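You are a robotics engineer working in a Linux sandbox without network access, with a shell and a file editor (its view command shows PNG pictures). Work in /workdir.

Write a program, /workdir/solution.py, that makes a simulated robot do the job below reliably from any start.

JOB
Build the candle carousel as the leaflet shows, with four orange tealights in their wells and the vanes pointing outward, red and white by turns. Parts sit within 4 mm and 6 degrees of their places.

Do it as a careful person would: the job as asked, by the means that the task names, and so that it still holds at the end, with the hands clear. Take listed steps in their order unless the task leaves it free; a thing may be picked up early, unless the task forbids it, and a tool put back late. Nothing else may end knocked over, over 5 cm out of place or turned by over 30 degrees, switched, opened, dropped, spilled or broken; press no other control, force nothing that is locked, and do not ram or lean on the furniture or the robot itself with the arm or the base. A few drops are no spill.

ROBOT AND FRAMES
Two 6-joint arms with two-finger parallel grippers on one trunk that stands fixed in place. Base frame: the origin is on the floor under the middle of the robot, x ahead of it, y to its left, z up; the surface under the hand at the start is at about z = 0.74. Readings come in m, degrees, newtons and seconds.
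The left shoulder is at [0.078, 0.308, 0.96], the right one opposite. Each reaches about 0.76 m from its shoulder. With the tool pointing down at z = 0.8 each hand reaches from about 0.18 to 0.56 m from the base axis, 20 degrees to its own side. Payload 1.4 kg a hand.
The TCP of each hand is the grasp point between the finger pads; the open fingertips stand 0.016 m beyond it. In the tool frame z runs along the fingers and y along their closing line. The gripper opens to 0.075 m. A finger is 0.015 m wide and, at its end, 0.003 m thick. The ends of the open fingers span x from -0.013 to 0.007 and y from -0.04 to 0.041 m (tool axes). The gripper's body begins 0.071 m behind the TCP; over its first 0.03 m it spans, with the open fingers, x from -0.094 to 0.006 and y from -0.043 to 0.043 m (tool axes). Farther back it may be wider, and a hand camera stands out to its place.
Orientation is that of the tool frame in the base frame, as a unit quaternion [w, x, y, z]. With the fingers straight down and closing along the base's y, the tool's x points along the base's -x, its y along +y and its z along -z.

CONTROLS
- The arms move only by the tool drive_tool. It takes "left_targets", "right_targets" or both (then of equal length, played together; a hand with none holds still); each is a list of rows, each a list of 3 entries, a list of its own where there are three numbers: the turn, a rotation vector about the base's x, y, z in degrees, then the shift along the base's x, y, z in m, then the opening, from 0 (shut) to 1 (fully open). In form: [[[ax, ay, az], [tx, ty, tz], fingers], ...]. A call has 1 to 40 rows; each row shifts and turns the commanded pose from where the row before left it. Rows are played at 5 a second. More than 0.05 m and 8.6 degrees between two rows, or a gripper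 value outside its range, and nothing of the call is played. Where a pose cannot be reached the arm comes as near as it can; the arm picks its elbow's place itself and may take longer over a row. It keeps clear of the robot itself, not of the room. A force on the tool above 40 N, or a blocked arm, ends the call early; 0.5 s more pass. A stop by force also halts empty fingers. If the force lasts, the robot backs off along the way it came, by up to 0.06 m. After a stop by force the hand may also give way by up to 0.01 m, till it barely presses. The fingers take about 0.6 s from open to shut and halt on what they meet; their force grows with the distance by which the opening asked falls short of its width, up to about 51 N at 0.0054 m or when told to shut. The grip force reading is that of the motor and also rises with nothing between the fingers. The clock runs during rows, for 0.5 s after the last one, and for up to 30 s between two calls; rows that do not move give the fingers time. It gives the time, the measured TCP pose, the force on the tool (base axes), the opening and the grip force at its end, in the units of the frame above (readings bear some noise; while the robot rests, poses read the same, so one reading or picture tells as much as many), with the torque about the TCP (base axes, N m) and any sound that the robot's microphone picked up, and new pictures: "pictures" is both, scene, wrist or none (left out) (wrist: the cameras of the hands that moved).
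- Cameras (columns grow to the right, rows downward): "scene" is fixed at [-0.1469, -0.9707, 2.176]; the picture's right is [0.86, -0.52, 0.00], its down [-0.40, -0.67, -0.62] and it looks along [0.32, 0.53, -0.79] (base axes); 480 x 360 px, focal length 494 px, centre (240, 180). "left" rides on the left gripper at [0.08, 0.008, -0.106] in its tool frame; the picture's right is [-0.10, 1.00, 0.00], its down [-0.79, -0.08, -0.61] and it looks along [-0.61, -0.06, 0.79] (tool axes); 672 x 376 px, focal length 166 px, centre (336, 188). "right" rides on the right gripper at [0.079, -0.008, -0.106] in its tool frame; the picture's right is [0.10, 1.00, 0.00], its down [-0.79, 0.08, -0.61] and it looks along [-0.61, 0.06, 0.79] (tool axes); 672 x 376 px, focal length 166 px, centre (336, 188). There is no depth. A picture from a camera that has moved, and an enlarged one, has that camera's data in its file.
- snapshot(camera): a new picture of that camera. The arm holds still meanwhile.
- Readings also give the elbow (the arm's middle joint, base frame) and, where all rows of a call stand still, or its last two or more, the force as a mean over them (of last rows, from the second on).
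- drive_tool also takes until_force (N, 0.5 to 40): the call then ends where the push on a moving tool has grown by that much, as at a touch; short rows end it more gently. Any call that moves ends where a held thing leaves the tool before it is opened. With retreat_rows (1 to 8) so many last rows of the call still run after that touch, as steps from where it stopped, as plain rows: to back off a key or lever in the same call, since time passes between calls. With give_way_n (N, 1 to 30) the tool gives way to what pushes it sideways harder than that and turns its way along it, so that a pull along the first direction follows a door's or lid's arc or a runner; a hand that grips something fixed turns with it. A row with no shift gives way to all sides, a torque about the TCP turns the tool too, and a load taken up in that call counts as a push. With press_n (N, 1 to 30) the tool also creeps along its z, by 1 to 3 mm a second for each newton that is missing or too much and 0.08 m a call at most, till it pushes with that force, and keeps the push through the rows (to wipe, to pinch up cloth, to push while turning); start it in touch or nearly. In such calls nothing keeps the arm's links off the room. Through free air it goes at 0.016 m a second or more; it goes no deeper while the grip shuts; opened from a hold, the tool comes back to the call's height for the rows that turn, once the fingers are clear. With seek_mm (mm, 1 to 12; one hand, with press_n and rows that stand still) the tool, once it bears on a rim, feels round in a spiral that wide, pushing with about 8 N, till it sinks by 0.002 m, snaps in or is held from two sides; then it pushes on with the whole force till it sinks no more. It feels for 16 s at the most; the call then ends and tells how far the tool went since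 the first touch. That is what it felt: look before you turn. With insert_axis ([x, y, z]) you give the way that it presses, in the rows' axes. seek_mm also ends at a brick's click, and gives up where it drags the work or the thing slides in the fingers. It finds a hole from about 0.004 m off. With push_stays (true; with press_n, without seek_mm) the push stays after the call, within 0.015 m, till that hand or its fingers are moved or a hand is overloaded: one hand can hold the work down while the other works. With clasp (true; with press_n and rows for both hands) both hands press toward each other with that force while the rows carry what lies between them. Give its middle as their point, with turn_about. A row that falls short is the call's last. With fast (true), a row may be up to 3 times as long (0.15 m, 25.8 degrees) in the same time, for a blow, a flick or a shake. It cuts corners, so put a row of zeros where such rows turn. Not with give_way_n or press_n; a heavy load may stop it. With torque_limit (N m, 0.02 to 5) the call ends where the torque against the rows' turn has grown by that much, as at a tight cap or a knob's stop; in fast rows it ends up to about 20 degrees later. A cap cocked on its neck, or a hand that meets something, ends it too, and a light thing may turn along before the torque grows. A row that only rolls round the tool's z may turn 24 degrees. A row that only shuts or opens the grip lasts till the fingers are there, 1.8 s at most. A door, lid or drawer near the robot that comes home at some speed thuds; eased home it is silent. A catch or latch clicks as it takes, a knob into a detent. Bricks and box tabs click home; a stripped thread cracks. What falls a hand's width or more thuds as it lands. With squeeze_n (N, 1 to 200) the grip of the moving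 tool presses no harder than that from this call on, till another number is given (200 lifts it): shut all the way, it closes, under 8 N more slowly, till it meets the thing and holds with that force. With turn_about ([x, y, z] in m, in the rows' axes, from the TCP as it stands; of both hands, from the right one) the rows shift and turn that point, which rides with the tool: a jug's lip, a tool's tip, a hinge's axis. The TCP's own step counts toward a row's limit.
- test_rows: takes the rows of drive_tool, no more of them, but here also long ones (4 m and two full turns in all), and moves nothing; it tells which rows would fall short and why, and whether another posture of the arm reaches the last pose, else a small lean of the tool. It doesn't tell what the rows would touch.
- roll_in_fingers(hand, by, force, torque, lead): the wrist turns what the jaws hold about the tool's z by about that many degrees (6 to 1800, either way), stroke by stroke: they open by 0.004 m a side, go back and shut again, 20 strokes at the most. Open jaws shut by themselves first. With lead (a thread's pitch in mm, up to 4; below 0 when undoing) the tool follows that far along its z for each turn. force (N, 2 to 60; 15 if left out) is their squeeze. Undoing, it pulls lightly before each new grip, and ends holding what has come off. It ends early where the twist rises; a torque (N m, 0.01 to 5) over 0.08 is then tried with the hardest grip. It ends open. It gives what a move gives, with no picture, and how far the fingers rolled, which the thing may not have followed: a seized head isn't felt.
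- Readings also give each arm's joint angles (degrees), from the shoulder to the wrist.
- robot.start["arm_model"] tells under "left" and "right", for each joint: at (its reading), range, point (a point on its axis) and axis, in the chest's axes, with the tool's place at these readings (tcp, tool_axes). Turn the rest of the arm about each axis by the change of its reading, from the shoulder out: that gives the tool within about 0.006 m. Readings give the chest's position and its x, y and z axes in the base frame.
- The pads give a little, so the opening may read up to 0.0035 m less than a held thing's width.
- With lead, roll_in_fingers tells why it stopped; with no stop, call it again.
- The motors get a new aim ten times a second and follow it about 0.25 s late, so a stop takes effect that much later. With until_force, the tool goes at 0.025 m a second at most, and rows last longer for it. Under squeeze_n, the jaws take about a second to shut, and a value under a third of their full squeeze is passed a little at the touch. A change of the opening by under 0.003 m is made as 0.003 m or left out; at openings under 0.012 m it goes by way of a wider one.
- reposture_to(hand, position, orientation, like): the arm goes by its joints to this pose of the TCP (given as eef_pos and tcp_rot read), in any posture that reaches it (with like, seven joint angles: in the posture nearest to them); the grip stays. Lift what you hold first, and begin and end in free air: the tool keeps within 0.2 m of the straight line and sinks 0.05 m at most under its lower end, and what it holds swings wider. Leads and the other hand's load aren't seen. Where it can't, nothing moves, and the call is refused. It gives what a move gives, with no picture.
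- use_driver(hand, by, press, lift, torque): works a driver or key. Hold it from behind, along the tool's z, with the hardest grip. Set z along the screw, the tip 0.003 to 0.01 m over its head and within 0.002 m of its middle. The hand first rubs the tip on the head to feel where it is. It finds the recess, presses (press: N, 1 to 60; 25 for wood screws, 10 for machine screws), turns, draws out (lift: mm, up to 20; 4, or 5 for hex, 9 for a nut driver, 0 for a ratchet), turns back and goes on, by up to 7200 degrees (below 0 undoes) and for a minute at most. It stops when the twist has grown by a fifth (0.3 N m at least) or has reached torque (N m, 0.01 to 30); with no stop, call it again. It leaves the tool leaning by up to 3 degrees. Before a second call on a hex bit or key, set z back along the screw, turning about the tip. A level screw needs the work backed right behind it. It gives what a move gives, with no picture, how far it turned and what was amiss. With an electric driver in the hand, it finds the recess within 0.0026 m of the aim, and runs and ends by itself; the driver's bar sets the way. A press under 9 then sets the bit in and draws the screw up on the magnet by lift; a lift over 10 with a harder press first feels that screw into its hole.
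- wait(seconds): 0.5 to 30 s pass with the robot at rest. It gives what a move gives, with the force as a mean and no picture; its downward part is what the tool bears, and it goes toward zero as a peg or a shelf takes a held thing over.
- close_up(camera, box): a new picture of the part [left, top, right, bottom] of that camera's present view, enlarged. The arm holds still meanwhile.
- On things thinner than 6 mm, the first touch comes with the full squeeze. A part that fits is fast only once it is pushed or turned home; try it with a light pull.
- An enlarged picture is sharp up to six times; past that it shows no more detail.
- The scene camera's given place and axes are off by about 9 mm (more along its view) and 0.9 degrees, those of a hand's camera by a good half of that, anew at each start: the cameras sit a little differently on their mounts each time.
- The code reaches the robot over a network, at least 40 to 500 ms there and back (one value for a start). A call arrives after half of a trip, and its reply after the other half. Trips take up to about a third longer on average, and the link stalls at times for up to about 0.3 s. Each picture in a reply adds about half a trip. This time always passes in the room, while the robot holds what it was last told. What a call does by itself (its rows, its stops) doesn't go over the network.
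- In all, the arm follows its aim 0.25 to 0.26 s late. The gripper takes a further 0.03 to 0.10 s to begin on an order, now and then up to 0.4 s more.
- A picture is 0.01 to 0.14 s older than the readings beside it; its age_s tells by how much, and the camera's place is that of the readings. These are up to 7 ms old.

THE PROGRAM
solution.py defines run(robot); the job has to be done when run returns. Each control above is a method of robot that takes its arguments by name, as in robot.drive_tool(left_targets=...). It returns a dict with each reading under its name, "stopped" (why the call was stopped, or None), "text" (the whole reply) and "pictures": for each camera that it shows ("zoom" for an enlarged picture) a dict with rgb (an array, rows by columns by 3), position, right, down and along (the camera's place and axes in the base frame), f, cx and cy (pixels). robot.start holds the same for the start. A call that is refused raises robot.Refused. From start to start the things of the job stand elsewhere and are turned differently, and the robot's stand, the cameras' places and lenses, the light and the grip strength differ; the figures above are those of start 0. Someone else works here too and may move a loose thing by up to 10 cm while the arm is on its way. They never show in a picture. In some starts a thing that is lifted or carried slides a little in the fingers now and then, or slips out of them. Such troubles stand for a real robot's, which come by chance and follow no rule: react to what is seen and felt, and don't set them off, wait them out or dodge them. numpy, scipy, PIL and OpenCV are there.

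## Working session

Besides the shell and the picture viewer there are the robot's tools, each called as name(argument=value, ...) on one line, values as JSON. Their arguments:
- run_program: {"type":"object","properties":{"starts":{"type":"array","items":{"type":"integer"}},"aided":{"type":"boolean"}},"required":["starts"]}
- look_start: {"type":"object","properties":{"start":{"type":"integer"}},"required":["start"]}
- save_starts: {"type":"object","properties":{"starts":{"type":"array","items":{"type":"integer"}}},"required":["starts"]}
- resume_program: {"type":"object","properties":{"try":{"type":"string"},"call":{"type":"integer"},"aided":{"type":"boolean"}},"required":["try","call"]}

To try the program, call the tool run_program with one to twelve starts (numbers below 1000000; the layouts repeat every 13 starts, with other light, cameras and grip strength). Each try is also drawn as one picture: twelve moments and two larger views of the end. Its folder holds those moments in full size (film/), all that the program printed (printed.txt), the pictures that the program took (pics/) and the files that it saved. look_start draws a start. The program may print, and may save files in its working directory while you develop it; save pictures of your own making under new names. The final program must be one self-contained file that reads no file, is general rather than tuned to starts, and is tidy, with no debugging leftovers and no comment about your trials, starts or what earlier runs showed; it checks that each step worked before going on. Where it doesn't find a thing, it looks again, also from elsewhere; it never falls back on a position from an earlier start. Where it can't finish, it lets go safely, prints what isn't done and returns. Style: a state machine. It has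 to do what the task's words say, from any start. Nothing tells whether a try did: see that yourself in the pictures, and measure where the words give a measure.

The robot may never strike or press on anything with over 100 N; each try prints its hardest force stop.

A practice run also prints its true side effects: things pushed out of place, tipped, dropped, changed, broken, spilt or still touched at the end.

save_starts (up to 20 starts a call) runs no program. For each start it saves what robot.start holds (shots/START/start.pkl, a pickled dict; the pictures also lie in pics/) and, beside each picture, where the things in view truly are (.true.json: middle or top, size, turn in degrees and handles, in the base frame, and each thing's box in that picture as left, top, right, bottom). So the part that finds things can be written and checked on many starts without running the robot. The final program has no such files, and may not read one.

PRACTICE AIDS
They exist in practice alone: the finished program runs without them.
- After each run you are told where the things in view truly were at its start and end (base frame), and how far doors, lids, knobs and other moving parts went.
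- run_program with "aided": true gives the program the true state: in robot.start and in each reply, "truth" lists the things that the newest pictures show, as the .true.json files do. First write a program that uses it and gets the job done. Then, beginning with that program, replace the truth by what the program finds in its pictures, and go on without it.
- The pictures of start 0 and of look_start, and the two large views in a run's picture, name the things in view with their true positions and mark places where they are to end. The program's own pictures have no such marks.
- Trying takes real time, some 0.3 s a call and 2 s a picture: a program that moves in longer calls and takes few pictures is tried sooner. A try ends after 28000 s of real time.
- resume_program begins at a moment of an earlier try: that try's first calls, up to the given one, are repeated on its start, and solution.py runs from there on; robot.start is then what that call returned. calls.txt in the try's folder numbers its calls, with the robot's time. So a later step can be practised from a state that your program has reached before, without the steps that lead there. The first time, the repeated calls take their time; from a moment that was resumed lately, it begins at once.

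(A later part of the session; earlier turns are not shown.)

View /workdir/runs/041_start4073/film.png

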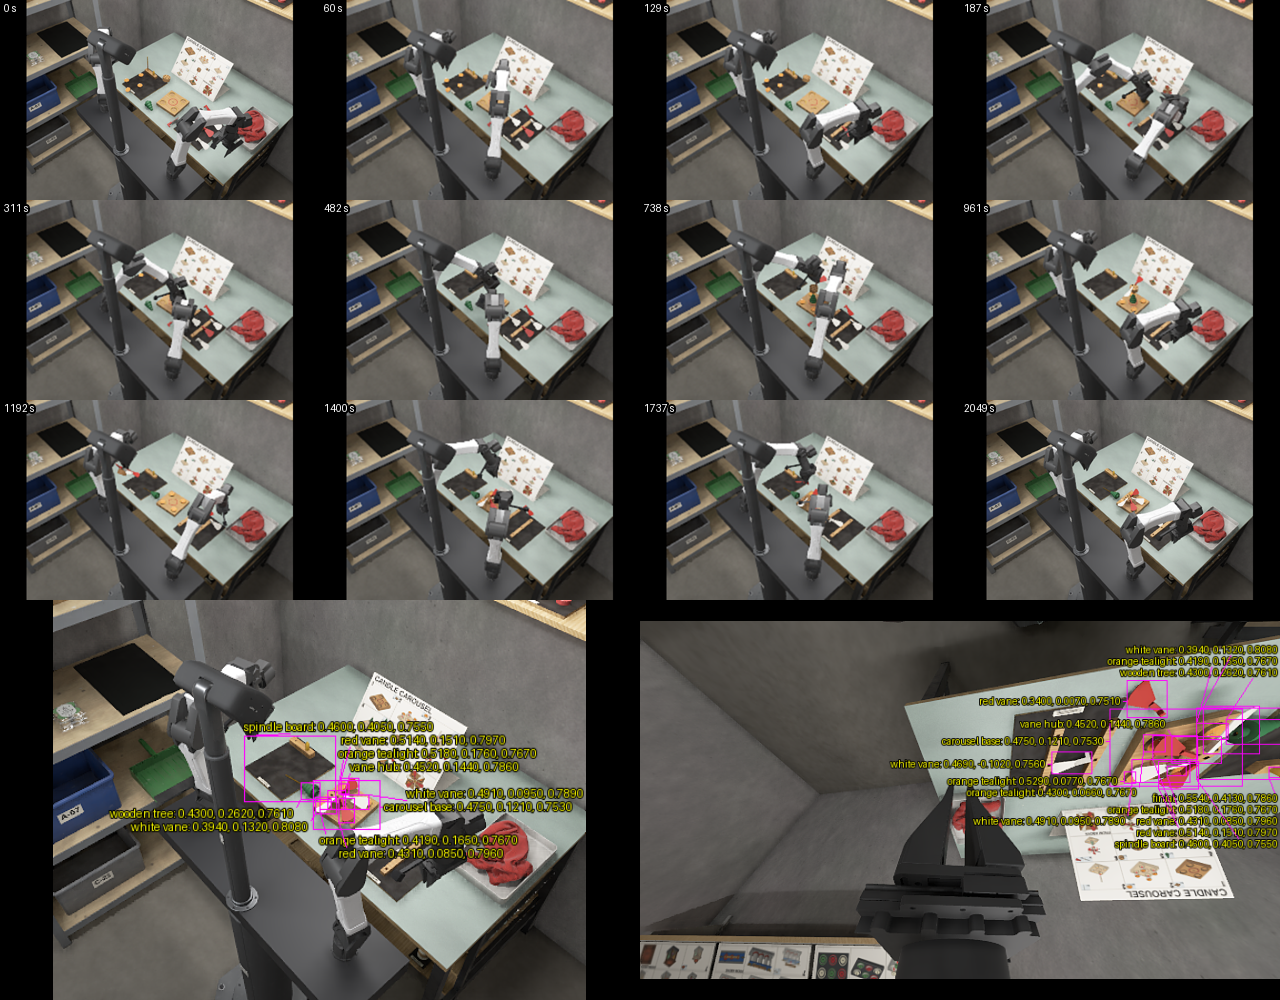

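```bash
cd /workdir && ls && wc -l src/*.py && cat src/i_skills.py
```

```text
build.py
dev.py
exp
nt.sh
pics
py
rp.py
runs
shots
solution.py
src
start0
tmp
tools_montage.py
   186 src/a_geom.py
   156 src/b_shapes.py
   242 src/c_sight.py
   113 src/d_grips.py
   163 src/d_parts.py
   127 src/e_belief.py
   273 src/f_arm.py
   258 src/g_scene.py
   501 src/h_plan.py
   454 src/i_skills.py
   363 src/j_job.py
  2836 total


# ---------------------------------------------------------------- what the hands can do

def tolerances(shift, turn, R=np.eye(3)):
    """Weights for an error in pose, from how much of it (mm, degrees) can be borne along the axes of R."""
    return np.linalg.inv(np.sqrt(doubt(shift, turn))) @ np.kron(np.eye(2), R.T)


def about(point, origin, covariance):
    """A covariance that is given at a point, restated at a frame's origin."""
    return carry(origin - point) @ covariance @ carry(origin - point).T


class Hands:
    """The skills of both arms."""

    def __init__(self, robot):
        self.robot, self.scene = robot, Scene(robot)

    def room(self, arm):
        other = arm.partner
        return Room(self.scene, arm, (other.q, other.width))

    def travel(self, arm, q):
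        if np.isnan(q).any():
            raise Setback(f'the {arm.side} arm cannot reach')
        if np.abs(q - arm.q).max() > 1 * RAD:
            arm.move(self.room(arm).route(q, arm.width, arm.load), 0.03 if arm.held else 0.04)

    def park(self, arm):
        q = arm.solve(home_pose(arm))[0]
        if np.abs(q - arm.q).max() > 8 * RAD:
            self.travel(arm, q)

    def face(self, arm, *wishes):
        self.travel(arm, vantage(self.scene, arm, *wishes))

    def shy_away(self, arm):
        """Takes the small step of the joints that gains most room, and loses none on the way."""
        room, steps = self.room(arm), RANDOM.normal(0, 3 * RAD, (150, 6))
        needed = min(room.slack(arm.q, arm.width), TRANSIT) - 0.0005
        steps = steps[(arm.q + steps > arm.low).all(1) & (arm.q + steps < arm.high).all(1)]
        slacks = [[room.slack(arm.q + s * step, arm.width, None, 0.05) for s in (0.2, 0.5, 1)] for step in steps]
        _, step = highest((sum(slack), step) for slack, step in zip(slacks, steps) if min(slack) > needed)
        if step is not None:
            arm.move([arm.q + step], 0.01)

    def nearer_arm(self, point):
        return min(self.scene.arms, key=lambda arm: np.linalg.norm(point - arm.shoulder))

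    def sight_fingers(self, arm, width):
        """Measures where the fingers are in their camera's view."""
        arm.fingers(width)
        shape = jaws_shape(arm.width / MM)
        tips = apply(arm.T, [(x, y * arm.width / 2, z) for y in (1, -1) for x, z in ((6e-3, FINGERTIP), (6e-3, -0.03))])
        return self.scene.measure(arm, arm.look(tips, 0.02), arm, shape, 0.6)

    def calibrate(self, arm):
        """Looks at the base in very different postures, and at the fingers, to learn the arm's flaws."""
        scene, postures, sighted, widths = self.scene, [arm.q], 0, [0.03, 0.05, 0.075]

        def novelty(ways, q):
            unlike = np.linalg.norm((q[:, None] - np.array(postures)) * (1, 1, 1, 1, 1.2, 0.6), axis=2).min(1)
            return from_above(55)(ways, q) - 3 * np.minimum(unlike, 0.6 + 0.15 * sighted)

        for _ in range(12):
            self.face(arm, scene.base.middle, 0.26, novelty, [scene.base.sight()])
            postures.append(arm.q)
            sighted += scene.sight_base(arm, scene.look(arm, scene.base, scene.base.corners))
            if widths and self.sight_fingers(arm, widths[-1]):
                widths.pop()
            if sighted >= 6 and not widths:
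                break
        if sighted < 4 or len(widths) > 2:
            raise Setback(f'the {arm.side} camera does not make out the base or the fingers')

    def search_spot(self, point, half, ways=(), anywhere=False):
        """Searches a square of the table for all that is missing, from another side than the ways; gives its own."""
        scene, arm = self.scene, self.nearer_arm(point)
        zone = np.array([(x, y, 0) for x in (-1, 0, 1) for y in (-1, 0, 1)]) * half + (*point[:2], TABLE + 0.03)
        self.park(arm.partner)
        self.face(arm, zone[4], 0.08 + 1.6 * half, from_above(62, ways, 35), [(zone, None)])
        view = arm.look(zone, 0.01)
        for thing in scene.of_kind(*FLAT):
            if thing.known:
                scene.measure(arm, view, thing, thing.shape, 0.65)
        scene.scan(arm, view, anywhere=anywhere)
        return unit(zone[4] - view.eye)

    def inspect(self, arm, thing):
        """Looks at a loose thing from near by and from two sides; tells whether it is there.
        Where the picture suits another pose better than the one believed, that one is taken."""
        scene, views, first = self.scene, [], thing.T
        for _ in range(4):
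            ways = [unit(thing.middle - view.eye) for view in views]
            self.face(arm, thing.middle, 0.14 + 0.7 * thing.shape.radius, from_above(52, ways), [thing.sight()])
            view = scene.look(arm, thing, thing.corners, 0.02)
            followed = bool(views) and scene.track(arm, view, thing, doubt(3, 5))
            both = [view] + (views[-2:] + [view]) * bool(views)
            mark = scene.judge(thing, thing.T, [view], doubt(1, 1))[0] if followed else 0
            guesses = [first] + [thing.T] * bool(views) + scene.guesses(view, thing, apply(thing.T, thing.kind.heart))
            best, T = highest(scene.judge(thing, T, both) for T in guesses)
            note('inspect', thing.kind.name, round(mark, 2), round(best, 2))
            if max(mark, best) < 0.7 * thing.kind.mark:
                break
            if best > mark + 0.03:
                mark, T = best, thing.kind.nearest(T, thing.T)
                thing.reset(T, None, doubt(2, 3) if views else scene.first_doubt(thing.kind, view, T))
                followed = scene.measure(arm, view, thing, thing.shape)
            views.append(view)
            if followed and len(views) > 1 and mark > thing.kind.mark - 0.02 * len(views):
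                scene.settle(thing)
                return True
        thing.local = first
        return False

    def look_round(self, arm, part):
        """Makes sure of a part's rack and of the loose things near it; those that have gone are no longer known."""
        scene, balls = self.scene, self.room(arm).balls
        near = [t for t in scene.loose() if t.known and t is not part and np.linalg.norm(t.middle - part.middle) < 0.13]
        view = arm.look(np.vstack([t.corners for t in near])) if near else None
        for thing in near:
            points, _ = thing.sight()
            in_view = view.inside(view.project(points)[0]).all()
            if in_view and hidden_share(scene, arm, arm.T, balls, points, thing) < 0.25:
                thing.known = scene.track(arm, view, thing, doubt(3, 6))
        if board := scene.rack_of(part):
            scene.track(arm, arm.look(board.corners), board, doubt((8, 8, 0.1), (0.05, 0.05, 3)))

    def reach_in(self, arm, part, grip, opening, guide, slack):
        """Brings the open fingers to a grip on the part, with the camera on the guide: the part or what bears it."""
        arm.fingers(opening)
        self.travel(arm, arm.solve(backed(part.T @ grip.G, STANDOFF))[0])
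        for distance in (0.014, 0):
            if not self.scene.track(arm, self.scene.look(arm, guide, guide.corners), guide, slack):
                raise Setback(f'the {guide.kind.name} is not where it was')
            arm.glide(backed(part.T @ grip.G, distance))
        for _ in range(6):
            if not arm.nudge(arm.T[:3, 3], gap(arm.T, part.T @ grip.G), tolerances((1.2, 1.5, 1), 2.5, arm.T[:3, :3])):
                break

    def take(self, arm, part, grip, squeeze):
        """Shuts the fingers on the part."""
        self.reach_in(arm, part, grip, grip.wide, part, doubt(2, 3))
        note('grasp', arm, part, grip)
        arm.fingers(0, squeeze)
        note('width', round(arm.width / MM, 1), round(grip.width / MM, 1))
        if not grip.fits(arm.width):
            arm.fingers(grip.wide)
            part.loosen(doubt(4, 8))
            raise Setback(f'the fingers missed the {part.kind.name}')

    def own(self, arm, part, grip):
        """From now on the part rides in the hand, centred and squared by the pads."""
        part.attach(arm)
        pinch = apply(part.local @ grip.G, (0, 0, FINGERTIP - 0.004))
        across = grip.G[:3, 1]
        if grip.askew and (arm.width < 0.0095 or (arm.width < 0.0122 and abs(across[2]) > 0.8)):
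            across = np.sign(across) * (EY if arm.width < 0.0095 else EZ)
        local = turn_about(pinch, swing(part.local[:3, :3] @ across, EY)) @ part.local
        local = shifted(local, -pinch[1] * EY)
        covariance = doubt(2, 10) if grip.askew else doubt((1.2, 0.4, 1.2), (1.2, 3, 1.2))
        part.reset(local, arm, about(pinch, local[:3, 3], covariance))
        arm.held, arm.grip = part, grip

    def feel_held(self, arm):
        if not arm.grip.fits(arm.width):
            raise Setback(f'the {arm.held.kind.name} is no longer in the grip')

    def sight_held(self, arm, view, holder, tries=20):
        """Measures the part in the holder's hand, which may have slid in the fingers; more tries search farther."""
        part = holder.held
        slide = doubt(3, 15) if holder.grip.askew else doubt((4, 0.6, 4), (3, 10, 3))
        return self.scene.track(arm, view, part, about(FINGERTIP * EZ, part.local[:3, 3], slide * tries / 20), tries)

    def check_held(self, arm):
        """After a move: the part is still in the hand, and where. If need be, the other camera comes to look."""
        scene, part, helper = self.scene, arm.held, arm.partner
        self.feel_held(arm)
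        part.loosen(about(FINGERTIP * EZ, part.local[:3, 3], doubt((0.4, 0.1, 0.4), (0.3, 0.8, 0.3))))
        view = scene.look(arm, part, part.corners, 0.012)
        if self.sight_held(arm, view, arm) or self.sight_held(arm, view, arm, 80):
            return
        self.face(helper, part.middle, 0.18, from_above(30, [unit(part.middle - view.eye)]), [part.sight()])
        if not self.sight_held(helper, scene.look(helper, part, part.corners, 0.03), arm, 120):
            raise Vanished(f'the {part.kind.name} does not show in the hand')

    def lies_still(self, arm, board):
        """Whether the board shows where it was, to the arm's camera or else, beyond doubt, to the other one."""
        for eye, least in ((arm, 0.68), (arm.partner, 0.86)):
            if eye is not arm:
                self.face(eye, board.middle, 0.28, from_above(45), [board.sight()])
            if self.scene.measure(eye, eye.look(board.corners), board, board.shape, least):
                return True
        return False

    def pick_up(self, arm, part, grip):
        """Takes the part and lifts it. Out of a rack it is drawn with a light grip, which does not wedge it
        in its hole; if the rack comes along all the same, both are set down again."""
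        board = self.scene.rack_of(part)
        self.take(arm, part, grip, 8 if board else part.kind.squeeze)
        self.own(arm, part, grip)
        low = arm.T
        arm.glide(shifted(low, STANDOFF * EZ), 0.006, wholly=False)
        if board and not self.lies_still(arm, board):
            arm.glide(low, 0.005)
            self.let_go(arm)
            board.known = False
            raise Setback(f'the {part.kind.name} sticks in its rack')
        if board:
            arm.fingers(0, part.kind.squeeze)
        self.check_held(arm)
        if board and clearance(part.shape, part.T, board.shape, board.T, 0.01) < 0.008:
            arm.glide(shifted(arm.T, 0.02 * EZ), 0.006, wholly=False)

    def push(self, part):
        """Pushes a part with shut fingers to where it should be easier to take."""
        arm, A, way, T = push_for(self.scene, part)
        note('push', arm.side, A[:3, 3], A[:3, 2], way, gap(part.T, T) / np.repeat([MM, RAD], 3))
        self.park(arm.partner)
        self.reach_in(arm, part, Grip(inv(part.T) @ A, SHUT), SHUT, part, doubt(2, 3))
        part.reset(T, None, doubt((8, 8, 2), (8, 8, 20)))
        arm.glide(shifted(arm.T, way), 0.005, wholly=False)
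        arm.glide(shifted(backed(arm.T, STANDOFF), -0.1 * way), wholly=False)

    def pass_on(self, giver, grip, meeting):
        """Hands the held part to the other arm."""
        taker, part = giver.partner, giver.held
        self.park(taker)
        self.travel(giver, giver.solve(meeting)[0])
        self.check_held(giver)
        self.take(taker, part, grip, part.kind.squeeze)
        giver.fingers(giver.grip.loose)
        self.own(taker, part, grip)
        giver.held = None
        giver.withdraw()
        self.park(giver)
        self.check_held(taker)

    def sight_host(self, arm, view, host):
        if host.kind in PLAY:
            return self.scene.track(arm, view, host, PLAY[host.kind])
        return self.scene.measure(arm, view, host, host.shape)

    def watch(self, arm, holder, seat):
        """One picture of the held part at its seat; tells whether both were made out."""
        scene, part, host = self.scene, holder.held, seat.host
        near = [p for p in part.corners if np.linalg.norm(p - seat.mouth) < 0.13]
        view = scene.look(arm, host, [*near, *(seat.mouth + 0.035 * np.vstack([np.eye(3), -np.eye(3)]))])
        found = self.sight_host(arm, view, host)
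        if self.sight_held(arm, view, holder) and found:
            return True
        if host.kind is BASE and not found:
            scene.sight_base(arm, scene.look(arm, host, host.corners, 0.08))
        return False

    def steer(self, arm, seat, spin, height, weights, enough=0.0):
        """One step that takes the held part toward that height over its seated pose, unless it is near enough
        or no step would help; tells whether one was taken."""
        part, (T, slant) = arm.held, seat.course(arm, arm.q, height)
        tip, shear = apply(part.T, seat.tip), np.eye(6)
        shear[:2, 2] = -slant[:2]
        step = carry(tip - part.T[:3, 3]) @ gap(part.T, T @ spin)
        note('steer', round((height - seat.depth) / MM), shear @ step / np.repeat([MM, RAD], 3))
        return np.linalg.norm(weights @ shear @ step) > enough and arm.nudge(tip, step, weights @ shear)

    def line_up(self, arm, seat, spin):
        """Brings the part's tip to just over the mouth of its seat. One camera alone is unsure of depth,
        so the other arm's camera watches from the side."""
        part, helper = arm.held, arm.partner
        self.park(helper)
        q, grip = arm.q, spin @ inv(part.local)
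        for _ in range(2):
            q = arm.solve(seat.course(arm, q, seat.depth + HOVER)[0] @ grip)[0]
        self.travel(arm, q)
        self.check_held(arm)
        self.watch(arm, arm, seat)
        weights = tolerances((seat.leeway, seat.leeway, 2), (1.1, 1.1, 2 if part.kind in VANES else 30))
        ways, seen, height = [unit(seat.mouth - arm.camera.T[:3, 3])], False, 0.006
        tools = [seat.raised(h) @ grip for h in np.arange(0, seat.depth, 0.04)]
        course = [q for q in arm.solve(np.array([*tools, backed(tools[0], STANDOFF)]))[0] if not np.isnan(q).any()]
        for enough in np.linspace(0.9, 2.1, 10):
            if not seen:
                sights = [thing.sight(seat.mouth) for thing in (part, seat.host)]
                rate = from_above(30, ways[:1], 75, ways[1:])
                self.face(helper, seat.mouth + 0.008 * EZ, 0.15, rate, sights, course)
                ways.append(unit(seat.mouth - helper.camera.T[:3, 3]))
            seen = self.watch(helper, arm, seat)
            self.watch(arm, arm, seat)
            if np.linalg.norm(seat.miss(part)[:2]) > 0.025:
                raise Setback(f'the place for the {part.kind.name} is not where it was')
            steps, goal = 0, seat.depth + height
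            while seen and steps < 9 and self.steer(arm, seat, spin, goal, weights, 0.5 if steps else enough):
                steps += 1
            if steps:
                arm.relax()
            elif seen and height < 0.006:
                return
            height = 0.004 if seen else height
        raise Setback(f'the {part.kind.name} cannot be lined up with its place')

    def lower(self, arm, seat, spin):
        """Lowers the lined-up part into its seat, till it is home or goes no farther."""
        part, stalls = arm.held, 0
        note('enter', arm, part, seat)
        while stalls < 4 and seat.miss(part)[2] > seat.fall + 0.0005:
            height = seat.miss(part)[2]
            inside = seat.depth - height
            goal = max(min(height - 0.8 * min(inside, 0.025), seat.depth) - 0.003, seat.fall - 0.0015)
            leeway = max(seat.leeway, 1.2 * (inside > 0.002))
            shifts = (leeway, leeway, 0.7 + 0.15 * np.clip(goal, 0, max(inside, 0)) / MM)
            self.steer(arm, seat, spin, goal, tolerances(shifts, (1.4, 1.4, 3 if part.kind in VANES else 30)))
            self.feel_held(arm)
            stalls += seat.miss(part)[2] > 0.7 * height + 0.3 * goal
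        note('pushed', arm, part, seat)
        arm.relax()

    def insert(self, arm, seat, spin):
        """Lowers the part until the cameras show it home. One that sticks well inside is better let go than pulled."""
        part = arm.held
        for _ in range(3):
            self.lower(arm, seat, spin)
            if seat.host.kind in PLAY:
                seat.host.loosen(PLAY[seat.host.kind] / 4)
            for eye in (arm.partner, arm):
                self.watch(eye, arm, seat)
            note('pushed', arm, part, seat)
            height = seat.miss(part)[2]
            if height < min(seat.fall + 0.0018, seat.depth - 0.0015):
                return
            if height > seat.depth - (0.0005 if part.kind is TEALIGHT else 0.0015):
                break
        if height > seat.depth - 0.006:
            raise Setback(f'the {part.kind.name} does not go in')

    def level_rotor(self, arm, seat):
        """The hub may rest tipped on the spindle's point. The finial, set upright and pressed on it, levels it."""
        part, hub = arm.held, seat.host
        righting = turn_about(apply(hub.parent.T, 150 * MM * EZ), swing(hub.T[:3, 2], EZ))
        hub.local = inv(hub.parent.T) @ righting @ hub.T
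        goal = FINIAL.nearest(seat.raised(-0.002), part.T)
        for _ in range(4):
            note('level', gap(part.T, goal) / np.repeat([MM, RAD], 3))
            arm.nudge(part.T[:3, 3], gap(part.T, goal), tolerances(0.7, (0.6, 0.6, 30)))
        note('level', gap(part.T, goal) / np.repeat([MM, RAD], 3))
        arm.relax()
        hub.loosen(PLAY[HUB] / 4)

    def let_go(self, arm, host=None):
        part, arm.held = arm.held, None
        part.attach(host)
        part.loosen(doubt(1.5, 3))
        arm.fingers(arm.grip.loose)
        arm.withdraw()

    def lay_down(self, arm):
        self.park(arm.partner)
        T = resting_place(self.scene, arm)
        self.travel(arm, arm.solve(shifted(T, STANDOFF * EZ))[0])
        arm.glide(T, 0.005)
        self.let_go(arm)

    def sits(self, seat, part):
        """Whether the part is believed to be in its seat. A miss downward counts for little, as nothing sinks through
        its seat; so does one to the side on a shaky host, as what isn't in its hole there cannot keep its height."""
        miss = seat.miss(part)
        aside = 0.4 if seat.host.kind in PLAY else 1
        upright = 0.55 if miss[2] < 0 else 0.8 if part.kind is TREE else 1
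        shift = np.linalg.norm(miss * (aside, aside, upright))
        turn = part.kind.turn_between(part.T, seat.T) if part.kind in VANES else angle(part.T[:3, 2], seat.T[:3, 2])
        note('seated', part, seat, (shift / MM, turn / RAD))
        return shift < 0.0028 and turn < 5.5 * RAD

    def confirm(self, seat, part):
        """Looks whether a part sits in its seat: first from where the hands are, then from other sides.
        The hub swings when it is let go, and shows less well than what it bears, so that is sought first."""
        scene, host, ways = self.scene, seat.host, []
        for attempt in range(3):
            if host.kind is HUB:
                host.loosen(PLAY[HUB] / 2)
                if attempt:
                    part.reset(seat.local, host, doubt(2, 3))
            seen = placed = False
            for arm in scene.arms:
                if attempt:
                    rate, sights = from_above(40, ways[-1:], 60, ways[:-1]), [part.sight(), host.sight(seat.mouth)]
                    with contextlib.suppress(Setback):
                        self.face(arm, part.middle, 0.13 + 0.7 * part.shape.radius, rate, sights)
                view = scene.look(arm, part, [*part.corners, *(seat.mouth + 0.04 * np.vstack([np.eye(3), -np.eye(3)]))])
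                ways.append(unit(part.middle - view.eye))
                if host.kind is not HUB:
                    self.sight_host(arm, view, host)
                seen |= scene.track(arm, view, part, doubt(2, 5))
                placed |= host.kind is not HUB or self.sight_host(arm, view, host)
            if seen and placed and self.sits(seat, part):
                return True
            if not seen and part.kind in VANES:
                self.sight_rotor(scene.arms[attempt % 2], host)
        return False

    def sight_carousel(self, arm):
        """Looks afresh where the base stands, and at the shaky parts on it."""
        scene, base = self.scene, self.scene.base
        self.face(arm, base.middle, 0.28, from_above(42), [base.sight()])
        scene.sight_base(arm, scene.look(arm, base, base.corners, 0.06))
        for thing in scene.of_kind(*PLAY):
            if thing.seat:
                upright = pose(frame(EZ, thing.local[:3, 0]), thing.seat.local[:3, 3])
                thing.reset(upright, thing.parent, PLAY[thing.kind])
                if thing.kind is HUB:
                    self.sight_rotor(arm, thing)

    def vanes_show(self, view, hub, spins, closely=False):
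        """For each spin of the hub, how well its vanes would suit the picture by colour and, closely, by their edges.
        A close mark is above zero where they clearly show."""
        scene, vanes = self.scene, [t for t in self.scene.of_kind(*VANES) if t.parent is hub]
        masks, marks = [(jaws(arm.width).pieces + PALM.pieces[:2], arm.T) for arm in scene.arms], -0.03 * np.abs(spins)
        for (i, spin), vane in itertools.product(enumerate(spins), vanes):
            with hub.supposed(hub.spun(spin)):
                marks[i] += likeness(view, vane.kind, vane.T, masks)
                marks[i] += closely and Fit(view, vane.shape, vane.T, doubt(2, 3), scene.blockers(vane)).support
        return marks - 1.2 * len(vanes)

    def sight_rotor(self, arm, hub):
        """Finds how the hub is turned: roughly from the colours of its vanes, then exactly from its sockets,
        and last, as those all look alike, by which sixth of a turn. While that is in doubt it looks from elsewhere."""
        scene, ways, votes = self.scene, [], np.zeros(6)
        rim = np.array([hub.T[:3, 3] + 0.105 * heading(a) for a in np.arange(12) * math.pi / 6])
        spins, sixths = np.arange(-180, 180, 4) * RAD, wrap(np.array(SOCKETS))
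        while len(ways) < 3 and (votes[0] < 0 or not votes.any()):
            self.face(arm, hub.T[:3, 3], 0.19, from_above(55, ways), [(rim, None), hub.sight()])
            view = arm.look(rim)
            ways.append(unit(hub.middle - view.eye))
            if not votes.any():
                hub.local = hub.spun(spins[self.vanes_show(view, hub, spins).argmax()])
            hub.loosen(PLAY[HUB])
            if self.sight_host(arm, view, hub) or scene.track(arm, view, hub, PLAY[HUB] + doubt(0, (0, 0, 20)), 60):
                votes += self.vanes_show(view, hub, sixths, True)
                note('rotor', votes)
                hub.local, votes = hub.spun(sixths[votes.argmax()]), np.roll(votes, -votes.argmax())
        if not votes.any():
            raise Setback('the hub is not made out')

    def turn_hub(self, hub, turn):
        """Straddles a seated vane with open fingers and swings the hub round by it, as far as the arm can."""
        arm, vane, grip, reach = fork_for(self.scene, hub, turn)
        note('fork', arm.side, round(turn / RAD), round(reach / RAD))
        self.park(arm.partner)
        self.reach_in(arm, vane, grip, grip.loose, hub, PLAY[HUB])
        arm.move(list(arm.solve(swept(vane.T @ grip.G, hub, reach)[1][1:])[0]), 0.008)
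        hub.local = hub.spun(reach - np.sign(reach) * 5 * RAD)
        arm.withdraw()
        self.sight_rotor(arm, hub)
```

```bash
cd /workdir && cat src/j_job.py
```

```text
# ---------------------------------------------------------------- the job, as a state machine

def seats_of(scene):
    """All places, in the leaflet's order of steps."""
    base, spindle, hub = (scene.of_kind(kind)[0] for kind in (BASE, SPINDLE, HUB))
    return [[Seat(TEALIGHT, base, well, 0, 6.2, 0.6, 3) for well in WELLS],
            [Seat(SPINDLE, base, (0, 0, 0), 0, 20, 1.0, 0.5)],
            [Seat(TREE, spindle, (0, 0, 150), 0, 130, 1.3, 1.5)],
            [Seat(HUB, spindle, (0, 0, 150), -30, 17, 1.0, 0.5)],
            [Seat(kind, hub, SOCKET_RADIUS * heading(a), -13.5, 13.5, 0.7, turn=a)
             for kind, a in zip(VANES * 3, SOCKETS)],
            [Seat(FINIAL, hub, (0, 0, 0), -10, 10, 0.9)]]


class Job(Hands):
    """Each state is a method that gives the next state, or None at the end.
    part is what is being worked on; seat is set from when it is taken there till it sits or is found elsewhere."""

    MOST_SETBACKS, MOST_IN_A_ROW = 60, 14
    ROUNDS = [(depth, limit) for limit in (1.8, 3.3, 4.5, 6.5, 7.5, 9, 12, 99)
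              for depth, least in enumerate((0, 4, 6, 10)) if limit > least]

    def __init__(self, robot):
        super().__init__(robot)
        self.steps, self.hub = seats_of(self.scene), self.scene.of_kind(HUB)[0]
        self.uncalibrated = list(self.scene.arms)
        self.arm = self.part = self.seats = self.seat = self.spin = self.turn = self.trouble = self.unsure = None
        self.shunned = {thing: [] for thing in self.scene.things}
        self.setbacks = self.in_a_row = self.with_this_grip = 0

    def run(self, state):
        while state:
            note('state', self, state)
            try:
                state = state()
            except (Setback, self.robot.Refused) as trouble:
                note('setback', trouble)
                self.trouble, self.setbacks, self.in_a_row = trouble, self.setbacks + 1, self.in_a_row + 1
                hopeless = self.setbacks > self.MOST_SETBACKS or self.in_a_row > self.MOST_IN_A_ROW
                state = self.finish if hopeless else self.recover

    def open_seats(self, kind=None):
        """The empty places of the first step that isn't done."""
        for step in self.steps:
            if not all(seat.part for seat in step):
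                return [seat for seat in step if not seat.part and kind in (None, seat.kind)]
        return []

    def spots(self, thing):
        """Squares of the table in which to look for a thing, the likeliest first.
        Each has its middle, half its size, and whether things off the boards count too."""
        base = self.scene.base.middle
        if thing.kind is LEAFLET:
            yield from [(base + (0.2, 0, 0), 0.18, False)] * 2
            return
        if thing.seen:
            yield from [(thing.middle, half, True) for half in (0.13, 0.07, 0.17)]
        quarters = [(x, y, 0.11) for x in (-0.11, 0.11) for y in (-0.08, 0.08)]
        for x, y, half in [(0, 0, 0.17), *quarters, (0, 0, 0.17)]:
            yield self.scene.beside_base(thing.kind) + (x, y, 0), half, self.scene.surveyed
        if thing.kind not in FLAT:
            side = np.sign(self.scene.beside_base(thing.kind)[1] - base[1])
            for y, x in itertools.product((0, 0.22, 0.44, -0.22, -0.44), (0.35, 0.57)):
                yield np.array([x, base[1] + y * side, TABLE]), 0.12, True

    def search(self, thing):
        ways = {}
        for point, half, anywhere in self.spots(thing):
            if not thing.known:
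                with contextlib.suppress(Setback):
                    ways.setdefault(half, []).append(self.search_spot(point, half, ways.get(half, [])[-1:], anywhere))

    def get_bearings(self):
        """Finds the base, and learns on it how each arm and its camera truly stand."""
        scene, arm = self.scene, self.uncalibrated[0]
        for each in sorted(scene.arms, key=lambda a: -a.sign * a.T[1, 3]):
            self.park(each)
        lookout = (0.33, (0.25, 0.15, 0.33)[self.in_a_row % 3] * arm.sign, 1.06)
        self.travel(arm, arm.solve(pose(frame(-EZ, -EX) @ rot(-EY * 15 * RAD), lookout))[0])
        whole = arm.view(self.robot.snapshot(camera=arm.side)['pictures'][arm.side])
        arm.cast = whole.table_cast(WORK_AREA[130:300, 80:170])
        view = arm.look([(x, y * arm.sign, TABLE) for x in (0.33, 0.62) for y in (-0.2, 0.3)], 0)
        if scene.base.known:
            scene.sight_base(arm, view)
        else:
            scene.scan(arm, view, [BASE])
        if not scene.base.known:
            raise Setback('the base is not found')
        self.calibrate(arm)
        self.uncalibrated.pop(0)
        return self.get_bearings if self.uncalibrated else self.survey

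    def survey(self):
        scene = self.scene
        for thing in sorted(scene.things, key=lambda t: t.kind is LEAFLET):
            self.search(thing)
        note('missing', [t.kind.name for t in scene.things if not t.known])
        note('things', scene)
        scene.surveyed = True
        return self.choose

    def best_plan(self, parts, rounds):
        """The part, the seat and the turn of the hub of the first plan that is good enough, or None.
        Each round gives a number of hand-overs and a limit to the cost. The wells are filled from the far side,
        as the hand leans over the near ones."""
        shoulder = self.nearer_arm(parts[0].middle).shoulder
        seats = sorted(self.open_seats(), key=lambda seat: -np.linalg.norm(seat.mouth - shoulder))
        angles = [0]
        if seats[0].kind in VANES and not self.seat:
            angles = [0, 60] if len(seats) == 6 else sorted(range(-150, 181, 30), key=abs)

        @functools.lru_cache(maxsize=None)
        def planner(part, _turn):
            return Planner(self.scene, part, self.shunned[part])

        @functools.lru_cache(maxsize=None)
        def cost(depth, turn, seat, part):
            with self.hub.supposed(self.hub.spun(turn * RAD)):
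                plan = part.kind is seat.kind and planner(part, turn).toward([seat]).pick(depth)
            return plan[0] - 0.5 * (turn == 0) + RANDOM.uniform(0, 0.7 * self.in_a_row) if plan else np.inf

        for (depth, limit), turn, seat, part in itertools.product(rounds, angles, seats, parts):
            if cost(depth, turn, seat, part) < limit:
                note('plan', part.kind.name, depth, round(cost(depth, turn, seat, part), 2), turn)
                return part, seat, turn * RAD
        return None

    def choose(self):
        """Settles on the next part: one that needs no hand-over, if there is such a one, or the easiest of a few."""
        scene, seats = self.scene, self.open_seats()
        if not seats:
            return self.review
        needed = [t for t in scene.loose() if t.kind in [seat.kind for seat in seats]]
        for thing in scene.of_kind(*BOARDS) * bool(self.in_a_row) + needed:
            self.search(thing)
        loose = sorted((t for t in needed if t.known), key=lambda t: (len(self.shunned[t]), t.middle[0]))
        if not loose:
            self.in_a_row += 4
            raise Setback(f'the {needed[0].kind.name} is not found')
        rounds = self.ROUNDS[:2] if len(loose) > 3 else self.ROUNDS
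        plan = not self.in_a_row and len(loose) > 1 and self.best_plan(loose, rounds)
        self.part = plan[0] if plan else loose[0]
        return self.locate

    def locate(self):
        """Takes a close look at the part and at what lies round it."""
        part, arm = self.part, self.nearer_arm(self.part.middle)
        self.park(arm.partner)
        if not self.inspect(arm, part):
            part.lose()
            raise Setback(f'the {part.kind.name} is not where it was')
        note('things', self.scene, part)
        known = [t for t in self.scene.loose() if t.known]
        self.look_round(arm, part)
        for thing in known:
            if not thing.known:
                note('gone', thing.kind.name)
                self.search(thing)
        return self.plan

    def plan(self):
        """Settles on the part's seat, and on how the hub is to stand for it. After a setback it may sit already."""
        miss = np.linalg.norm(self.seat.miss(self.part)) if self.seat else np.inf
        if miss < 0.005 and self.in_a_row % 3:
            self.part.attach(self.seat.host)
            return self.check
        if miss > 0.02:
            self.seat = None
        plan = self.best_plan([self.part], self.ROUNDS)
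        if not plan:
            return self.dislodge
        self.seats, self.turn = [plan[1]], plan[2]
        return self.turn_rotor if self.turn else self.pick

    def dislodge(self):
        """A part that offers no grip is first left for later; then it is pushed to another place."""
        self.shunned[self.part].append(np.eye(4))
        if len(self.shunned[self.part]) > 1:
            self.push(self.part)
        raise Setback(f'the {self.part.kind.name} offers no grip where it lies')

    def turn_rotor(self):
        """Turns the hub; while it has no vanes, it is enough to count its sockets from another one."""
        hub = self.hub
        goal = hub.spun(self.turn)
        if len(self.open_seats()) == 6:
            hub.local = goal
        for _ in range(4):
            turn = gap(hub.local, goal)[5]
            if abs(turn) > 18 * RAD:
                self.turn_hub(hub, turn)
        return self.pick

    def pick(self):
        part = self.part
        planner = Planner(self.scene, part, self.shunned[part])
        for self.seats in (self.seats, self.open_seats(part.kind)):
            plan = cheapest(planner.toward(self.seats).pick)
            if plan:
                break
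        else:
            raise Setback(f'no grip is found for the {part.kind.name}')
        _, self.arm, grip = plan
        self.shunned[part].append(grip.source.G)
        self.with_this_grip = 0
        self.park(self.arm.partner)
        self.pick_up(self.arm, part, grip)
        return self.carry

    def carry(self):
        """Goes to the seat if the grip will do for that; else passes the part to the other hand."""
        arm, part = self.arm, self.part
        square = arm.grip.askew and abs(part.local[1, 1]) > 0.99
        held = Grip(inv(part.local), min(arm.grip.width, arm.width + 0.003), good=arm.grip.good or square)
        planner = Planner(self.scene, part).toward(self.seats)

        def plan_for(depth):
            if depth:
                return planner.hand_over(arm, held, depth)
            cost, j = planner.fittings(arm, [held], 2.5).best(0)
            return (cost, None, planner.places[j]) if held.good and cost < np.inf else None

        plan = cheapest(plan_for)
        if not plan and self.seats != self.open_seats(part.kind):
            self.seats = self.open_seats(part.kind)
            return self.carry
        if not plan:
            return self.put_aside
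        note('carry', round(plan[0], 2), 'hand over' if plan[1] else 'fit')
        if not plan[1]:
            self.seat, self.spin = plan[2]
            return self.fit
        self.pass_on(arm, *plan[1:])
        self.arm, self.with_this_grip = arm.partner, self.with_this_grip + 0.5
        return self.carry if self.with_this_grip < 4 else self.put_aside

    def put_aside(self):
        """Lays the part down, so as to take it up in a better way."""
        self.seat = None
        self.lay_down(self.arm)
        raise Setback(f'the {self.part.kind.name} had to be laid down')

    def fit(self):
        self.unsure = None
        self.line_up(self.arm, self.seat, self.spin)
        self.insert(self.arm, self.seat, self.spin)
        if self.part.kind is FINIAL:
            self.level_rotor(self.arm, self.seat)
        self.let_go(self.arm, self.seat.host)
        return self.check

    def check(self):
        part, seat = self.part, self.seat
        seat.part = part.seat = None
        if not self.confirm(seat, part):
            part.attach(None)
            raise Setback(f'the {part.kind.name} does not sit in its place')
        if seat.host.kind is HUB:
            part.local = shifted(part.local, -seat.local[:3, :2] @ seat.miss(part)[:2])
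        seat.part, part.seat = part, seat
        self.seat, self.in_a_row = None, 0
        return self.choose

    def trace(self):
        """Accounts for a part that was taken to its seat and doesn't show there. If it is nowhere else,
        the seat gets another look."""
        part = self.part
        self.search(part)
        if part.known:
            return self.locate
        part.known = True
        part.reset(self.seat.local, self.seat.host, doubt(2, 3))
        return self.check

    def look_over(self):
        """Looks at the whole carousel; gives the seats whose parts do not clearly show in them."""
        scene, ways = self.scene, []
        unsure = [seat for step in self.steps for seat in step if seat.kind not in (SPINDLE, HUB)]
        middle = (self.hub.middle + scene.base.middle) / 2
        for arm, elevation in zip(scene.arms * 2, (55, 55, 30, 30)):
            if unsure:
                self.park(arm.partner)
                self.face(arm, middle, 0.25, from_above(elevation, ways, 40), [seat.part.sight() for seat in unsure])
                view = arm.look(np.vstack([seat.part.corners for seat in unsure] + [self.hub.corners]), 0.015)
                ways.append(unit(middle - view.eye))
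                scene.sight_base(arm, view)
                self.sight_host(arm, view, self.hub)
                unsure = [seat for seat in unsure
                          if not (scene.track(arm, view, seat.part, doubt(1, 2)) and self.sits(seat, seat.part))]
        note('unsure', [s.kind.name for s in unsure])
        return unsure

    def review(self):
        """Once all is fitted, each part that is in doubt gets a closer check."""
        if self.unsure is None:
            self.unsure = self.look_over()
        if not self.unsure:
            return self.finish
        self.seat = self.unsure.pop(0)
        self.part = self.seat.part
        return self.check

    def over_mouth(self, part):
        """How high the part's tip is over the mouth of its seat; infinite if it is elsewhere."""
        at_seat = self.seat and np.linalg.norm(self.seat.miss(part)[:2]) < 0.02
        return self.seat.miss(part)[2] - self.seat.depth if at_seat else np.inf

    def recover(self):
        """After a setback: finds out what the hands have, draws them clear, and takes the job up again."""
        scene, part = self.scene, self.part
        for arm in scene.arms:
            arm.relax()
        holder = next((arm for arm in scene.arms if arm.held), None)
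        vanished = holder and isinstance(self.trouble, Vanished) and holder.width < 0.003
        if vanished or (holder and not holder.grip.fits(holder.width)):
            holder.held = None
            part.lose()
            part.local = shifted(part.T, (TABLE - part.corners[:, 2].min()) * EZ)
            holder.fingers(holder.grip.loose)
        for arm in scene.arms:
            with contextlib.suppress(Setback):
                if not arm.held and isinstance(self.trouble, Cramped):
                    self.shy_away(arm)
                if not arm.held and self.room(arm).slack(arm.q, arm.width) < 0.004:
                    arm.withdraw()
        if holder and holder.held:
            self.arm, self.with_this_grip = holder, self.with_this_grip + 1
            if (rise := HOVER - self.over_mouth(part)) > 0.002:
                holder.glide(shifted(holder.T, min(rise, 0.16) * self.seat.T[:3, 2]), 0.006, wholly=False)
            if self.in_a_row % 3 == 2:
                self.sight_carousel(holder.partner)
            return self.carry if self.with_this_grip < 4 else self.put_aside
        if self.uncalibrated or not scene.surveyed:
            return self.get_bearings if self.uncalibrated else self.survey
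        eye = scene.arms[self.in_a_row % 2]
        if self.in_a_row % 3 == 2:
            self.park(eye.partner)
            self.sight_carousel(eye)
        elif self.in_a_row % 3 == 1 and any(vane.seat for vane in scene.of_kind(*VANES)):
            self.sight_rotor(eye, self.hub)
        if not self.seat:
            return self.choose
        return self.check if part.parent else self.trace

    def finish(self):
        """Lets go of what is still held, in its seat or on a free spot, parks the hands and tells what isn't done."""
        for _, arm in itertools.product(range(3), sorted(self.scene.arms, key=lambda arm: bool(arm.held))):
            with contextlib.suppress(Setback, self.robot.Refused):
                if arm.held:
                    (self.let_go if self.over_mouth(arm.held) < 0.003 else self.lay_down)(arm)
                self.park(arm)
        undone = [s.kind.name for step in self.steps for s in step if not s.part or s in (self.unsure or [])]
        if undone:
            print(f'Not in place, or not seen to be: {", ".join(undone)} ({self.trouble}).')
        else:
            print('The carousel is built' + (', but was not looked over.' if self.unsure is None else '.'))


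def run(robot):
    job = Job(robot)
    job.run(job.get_bearings)
```

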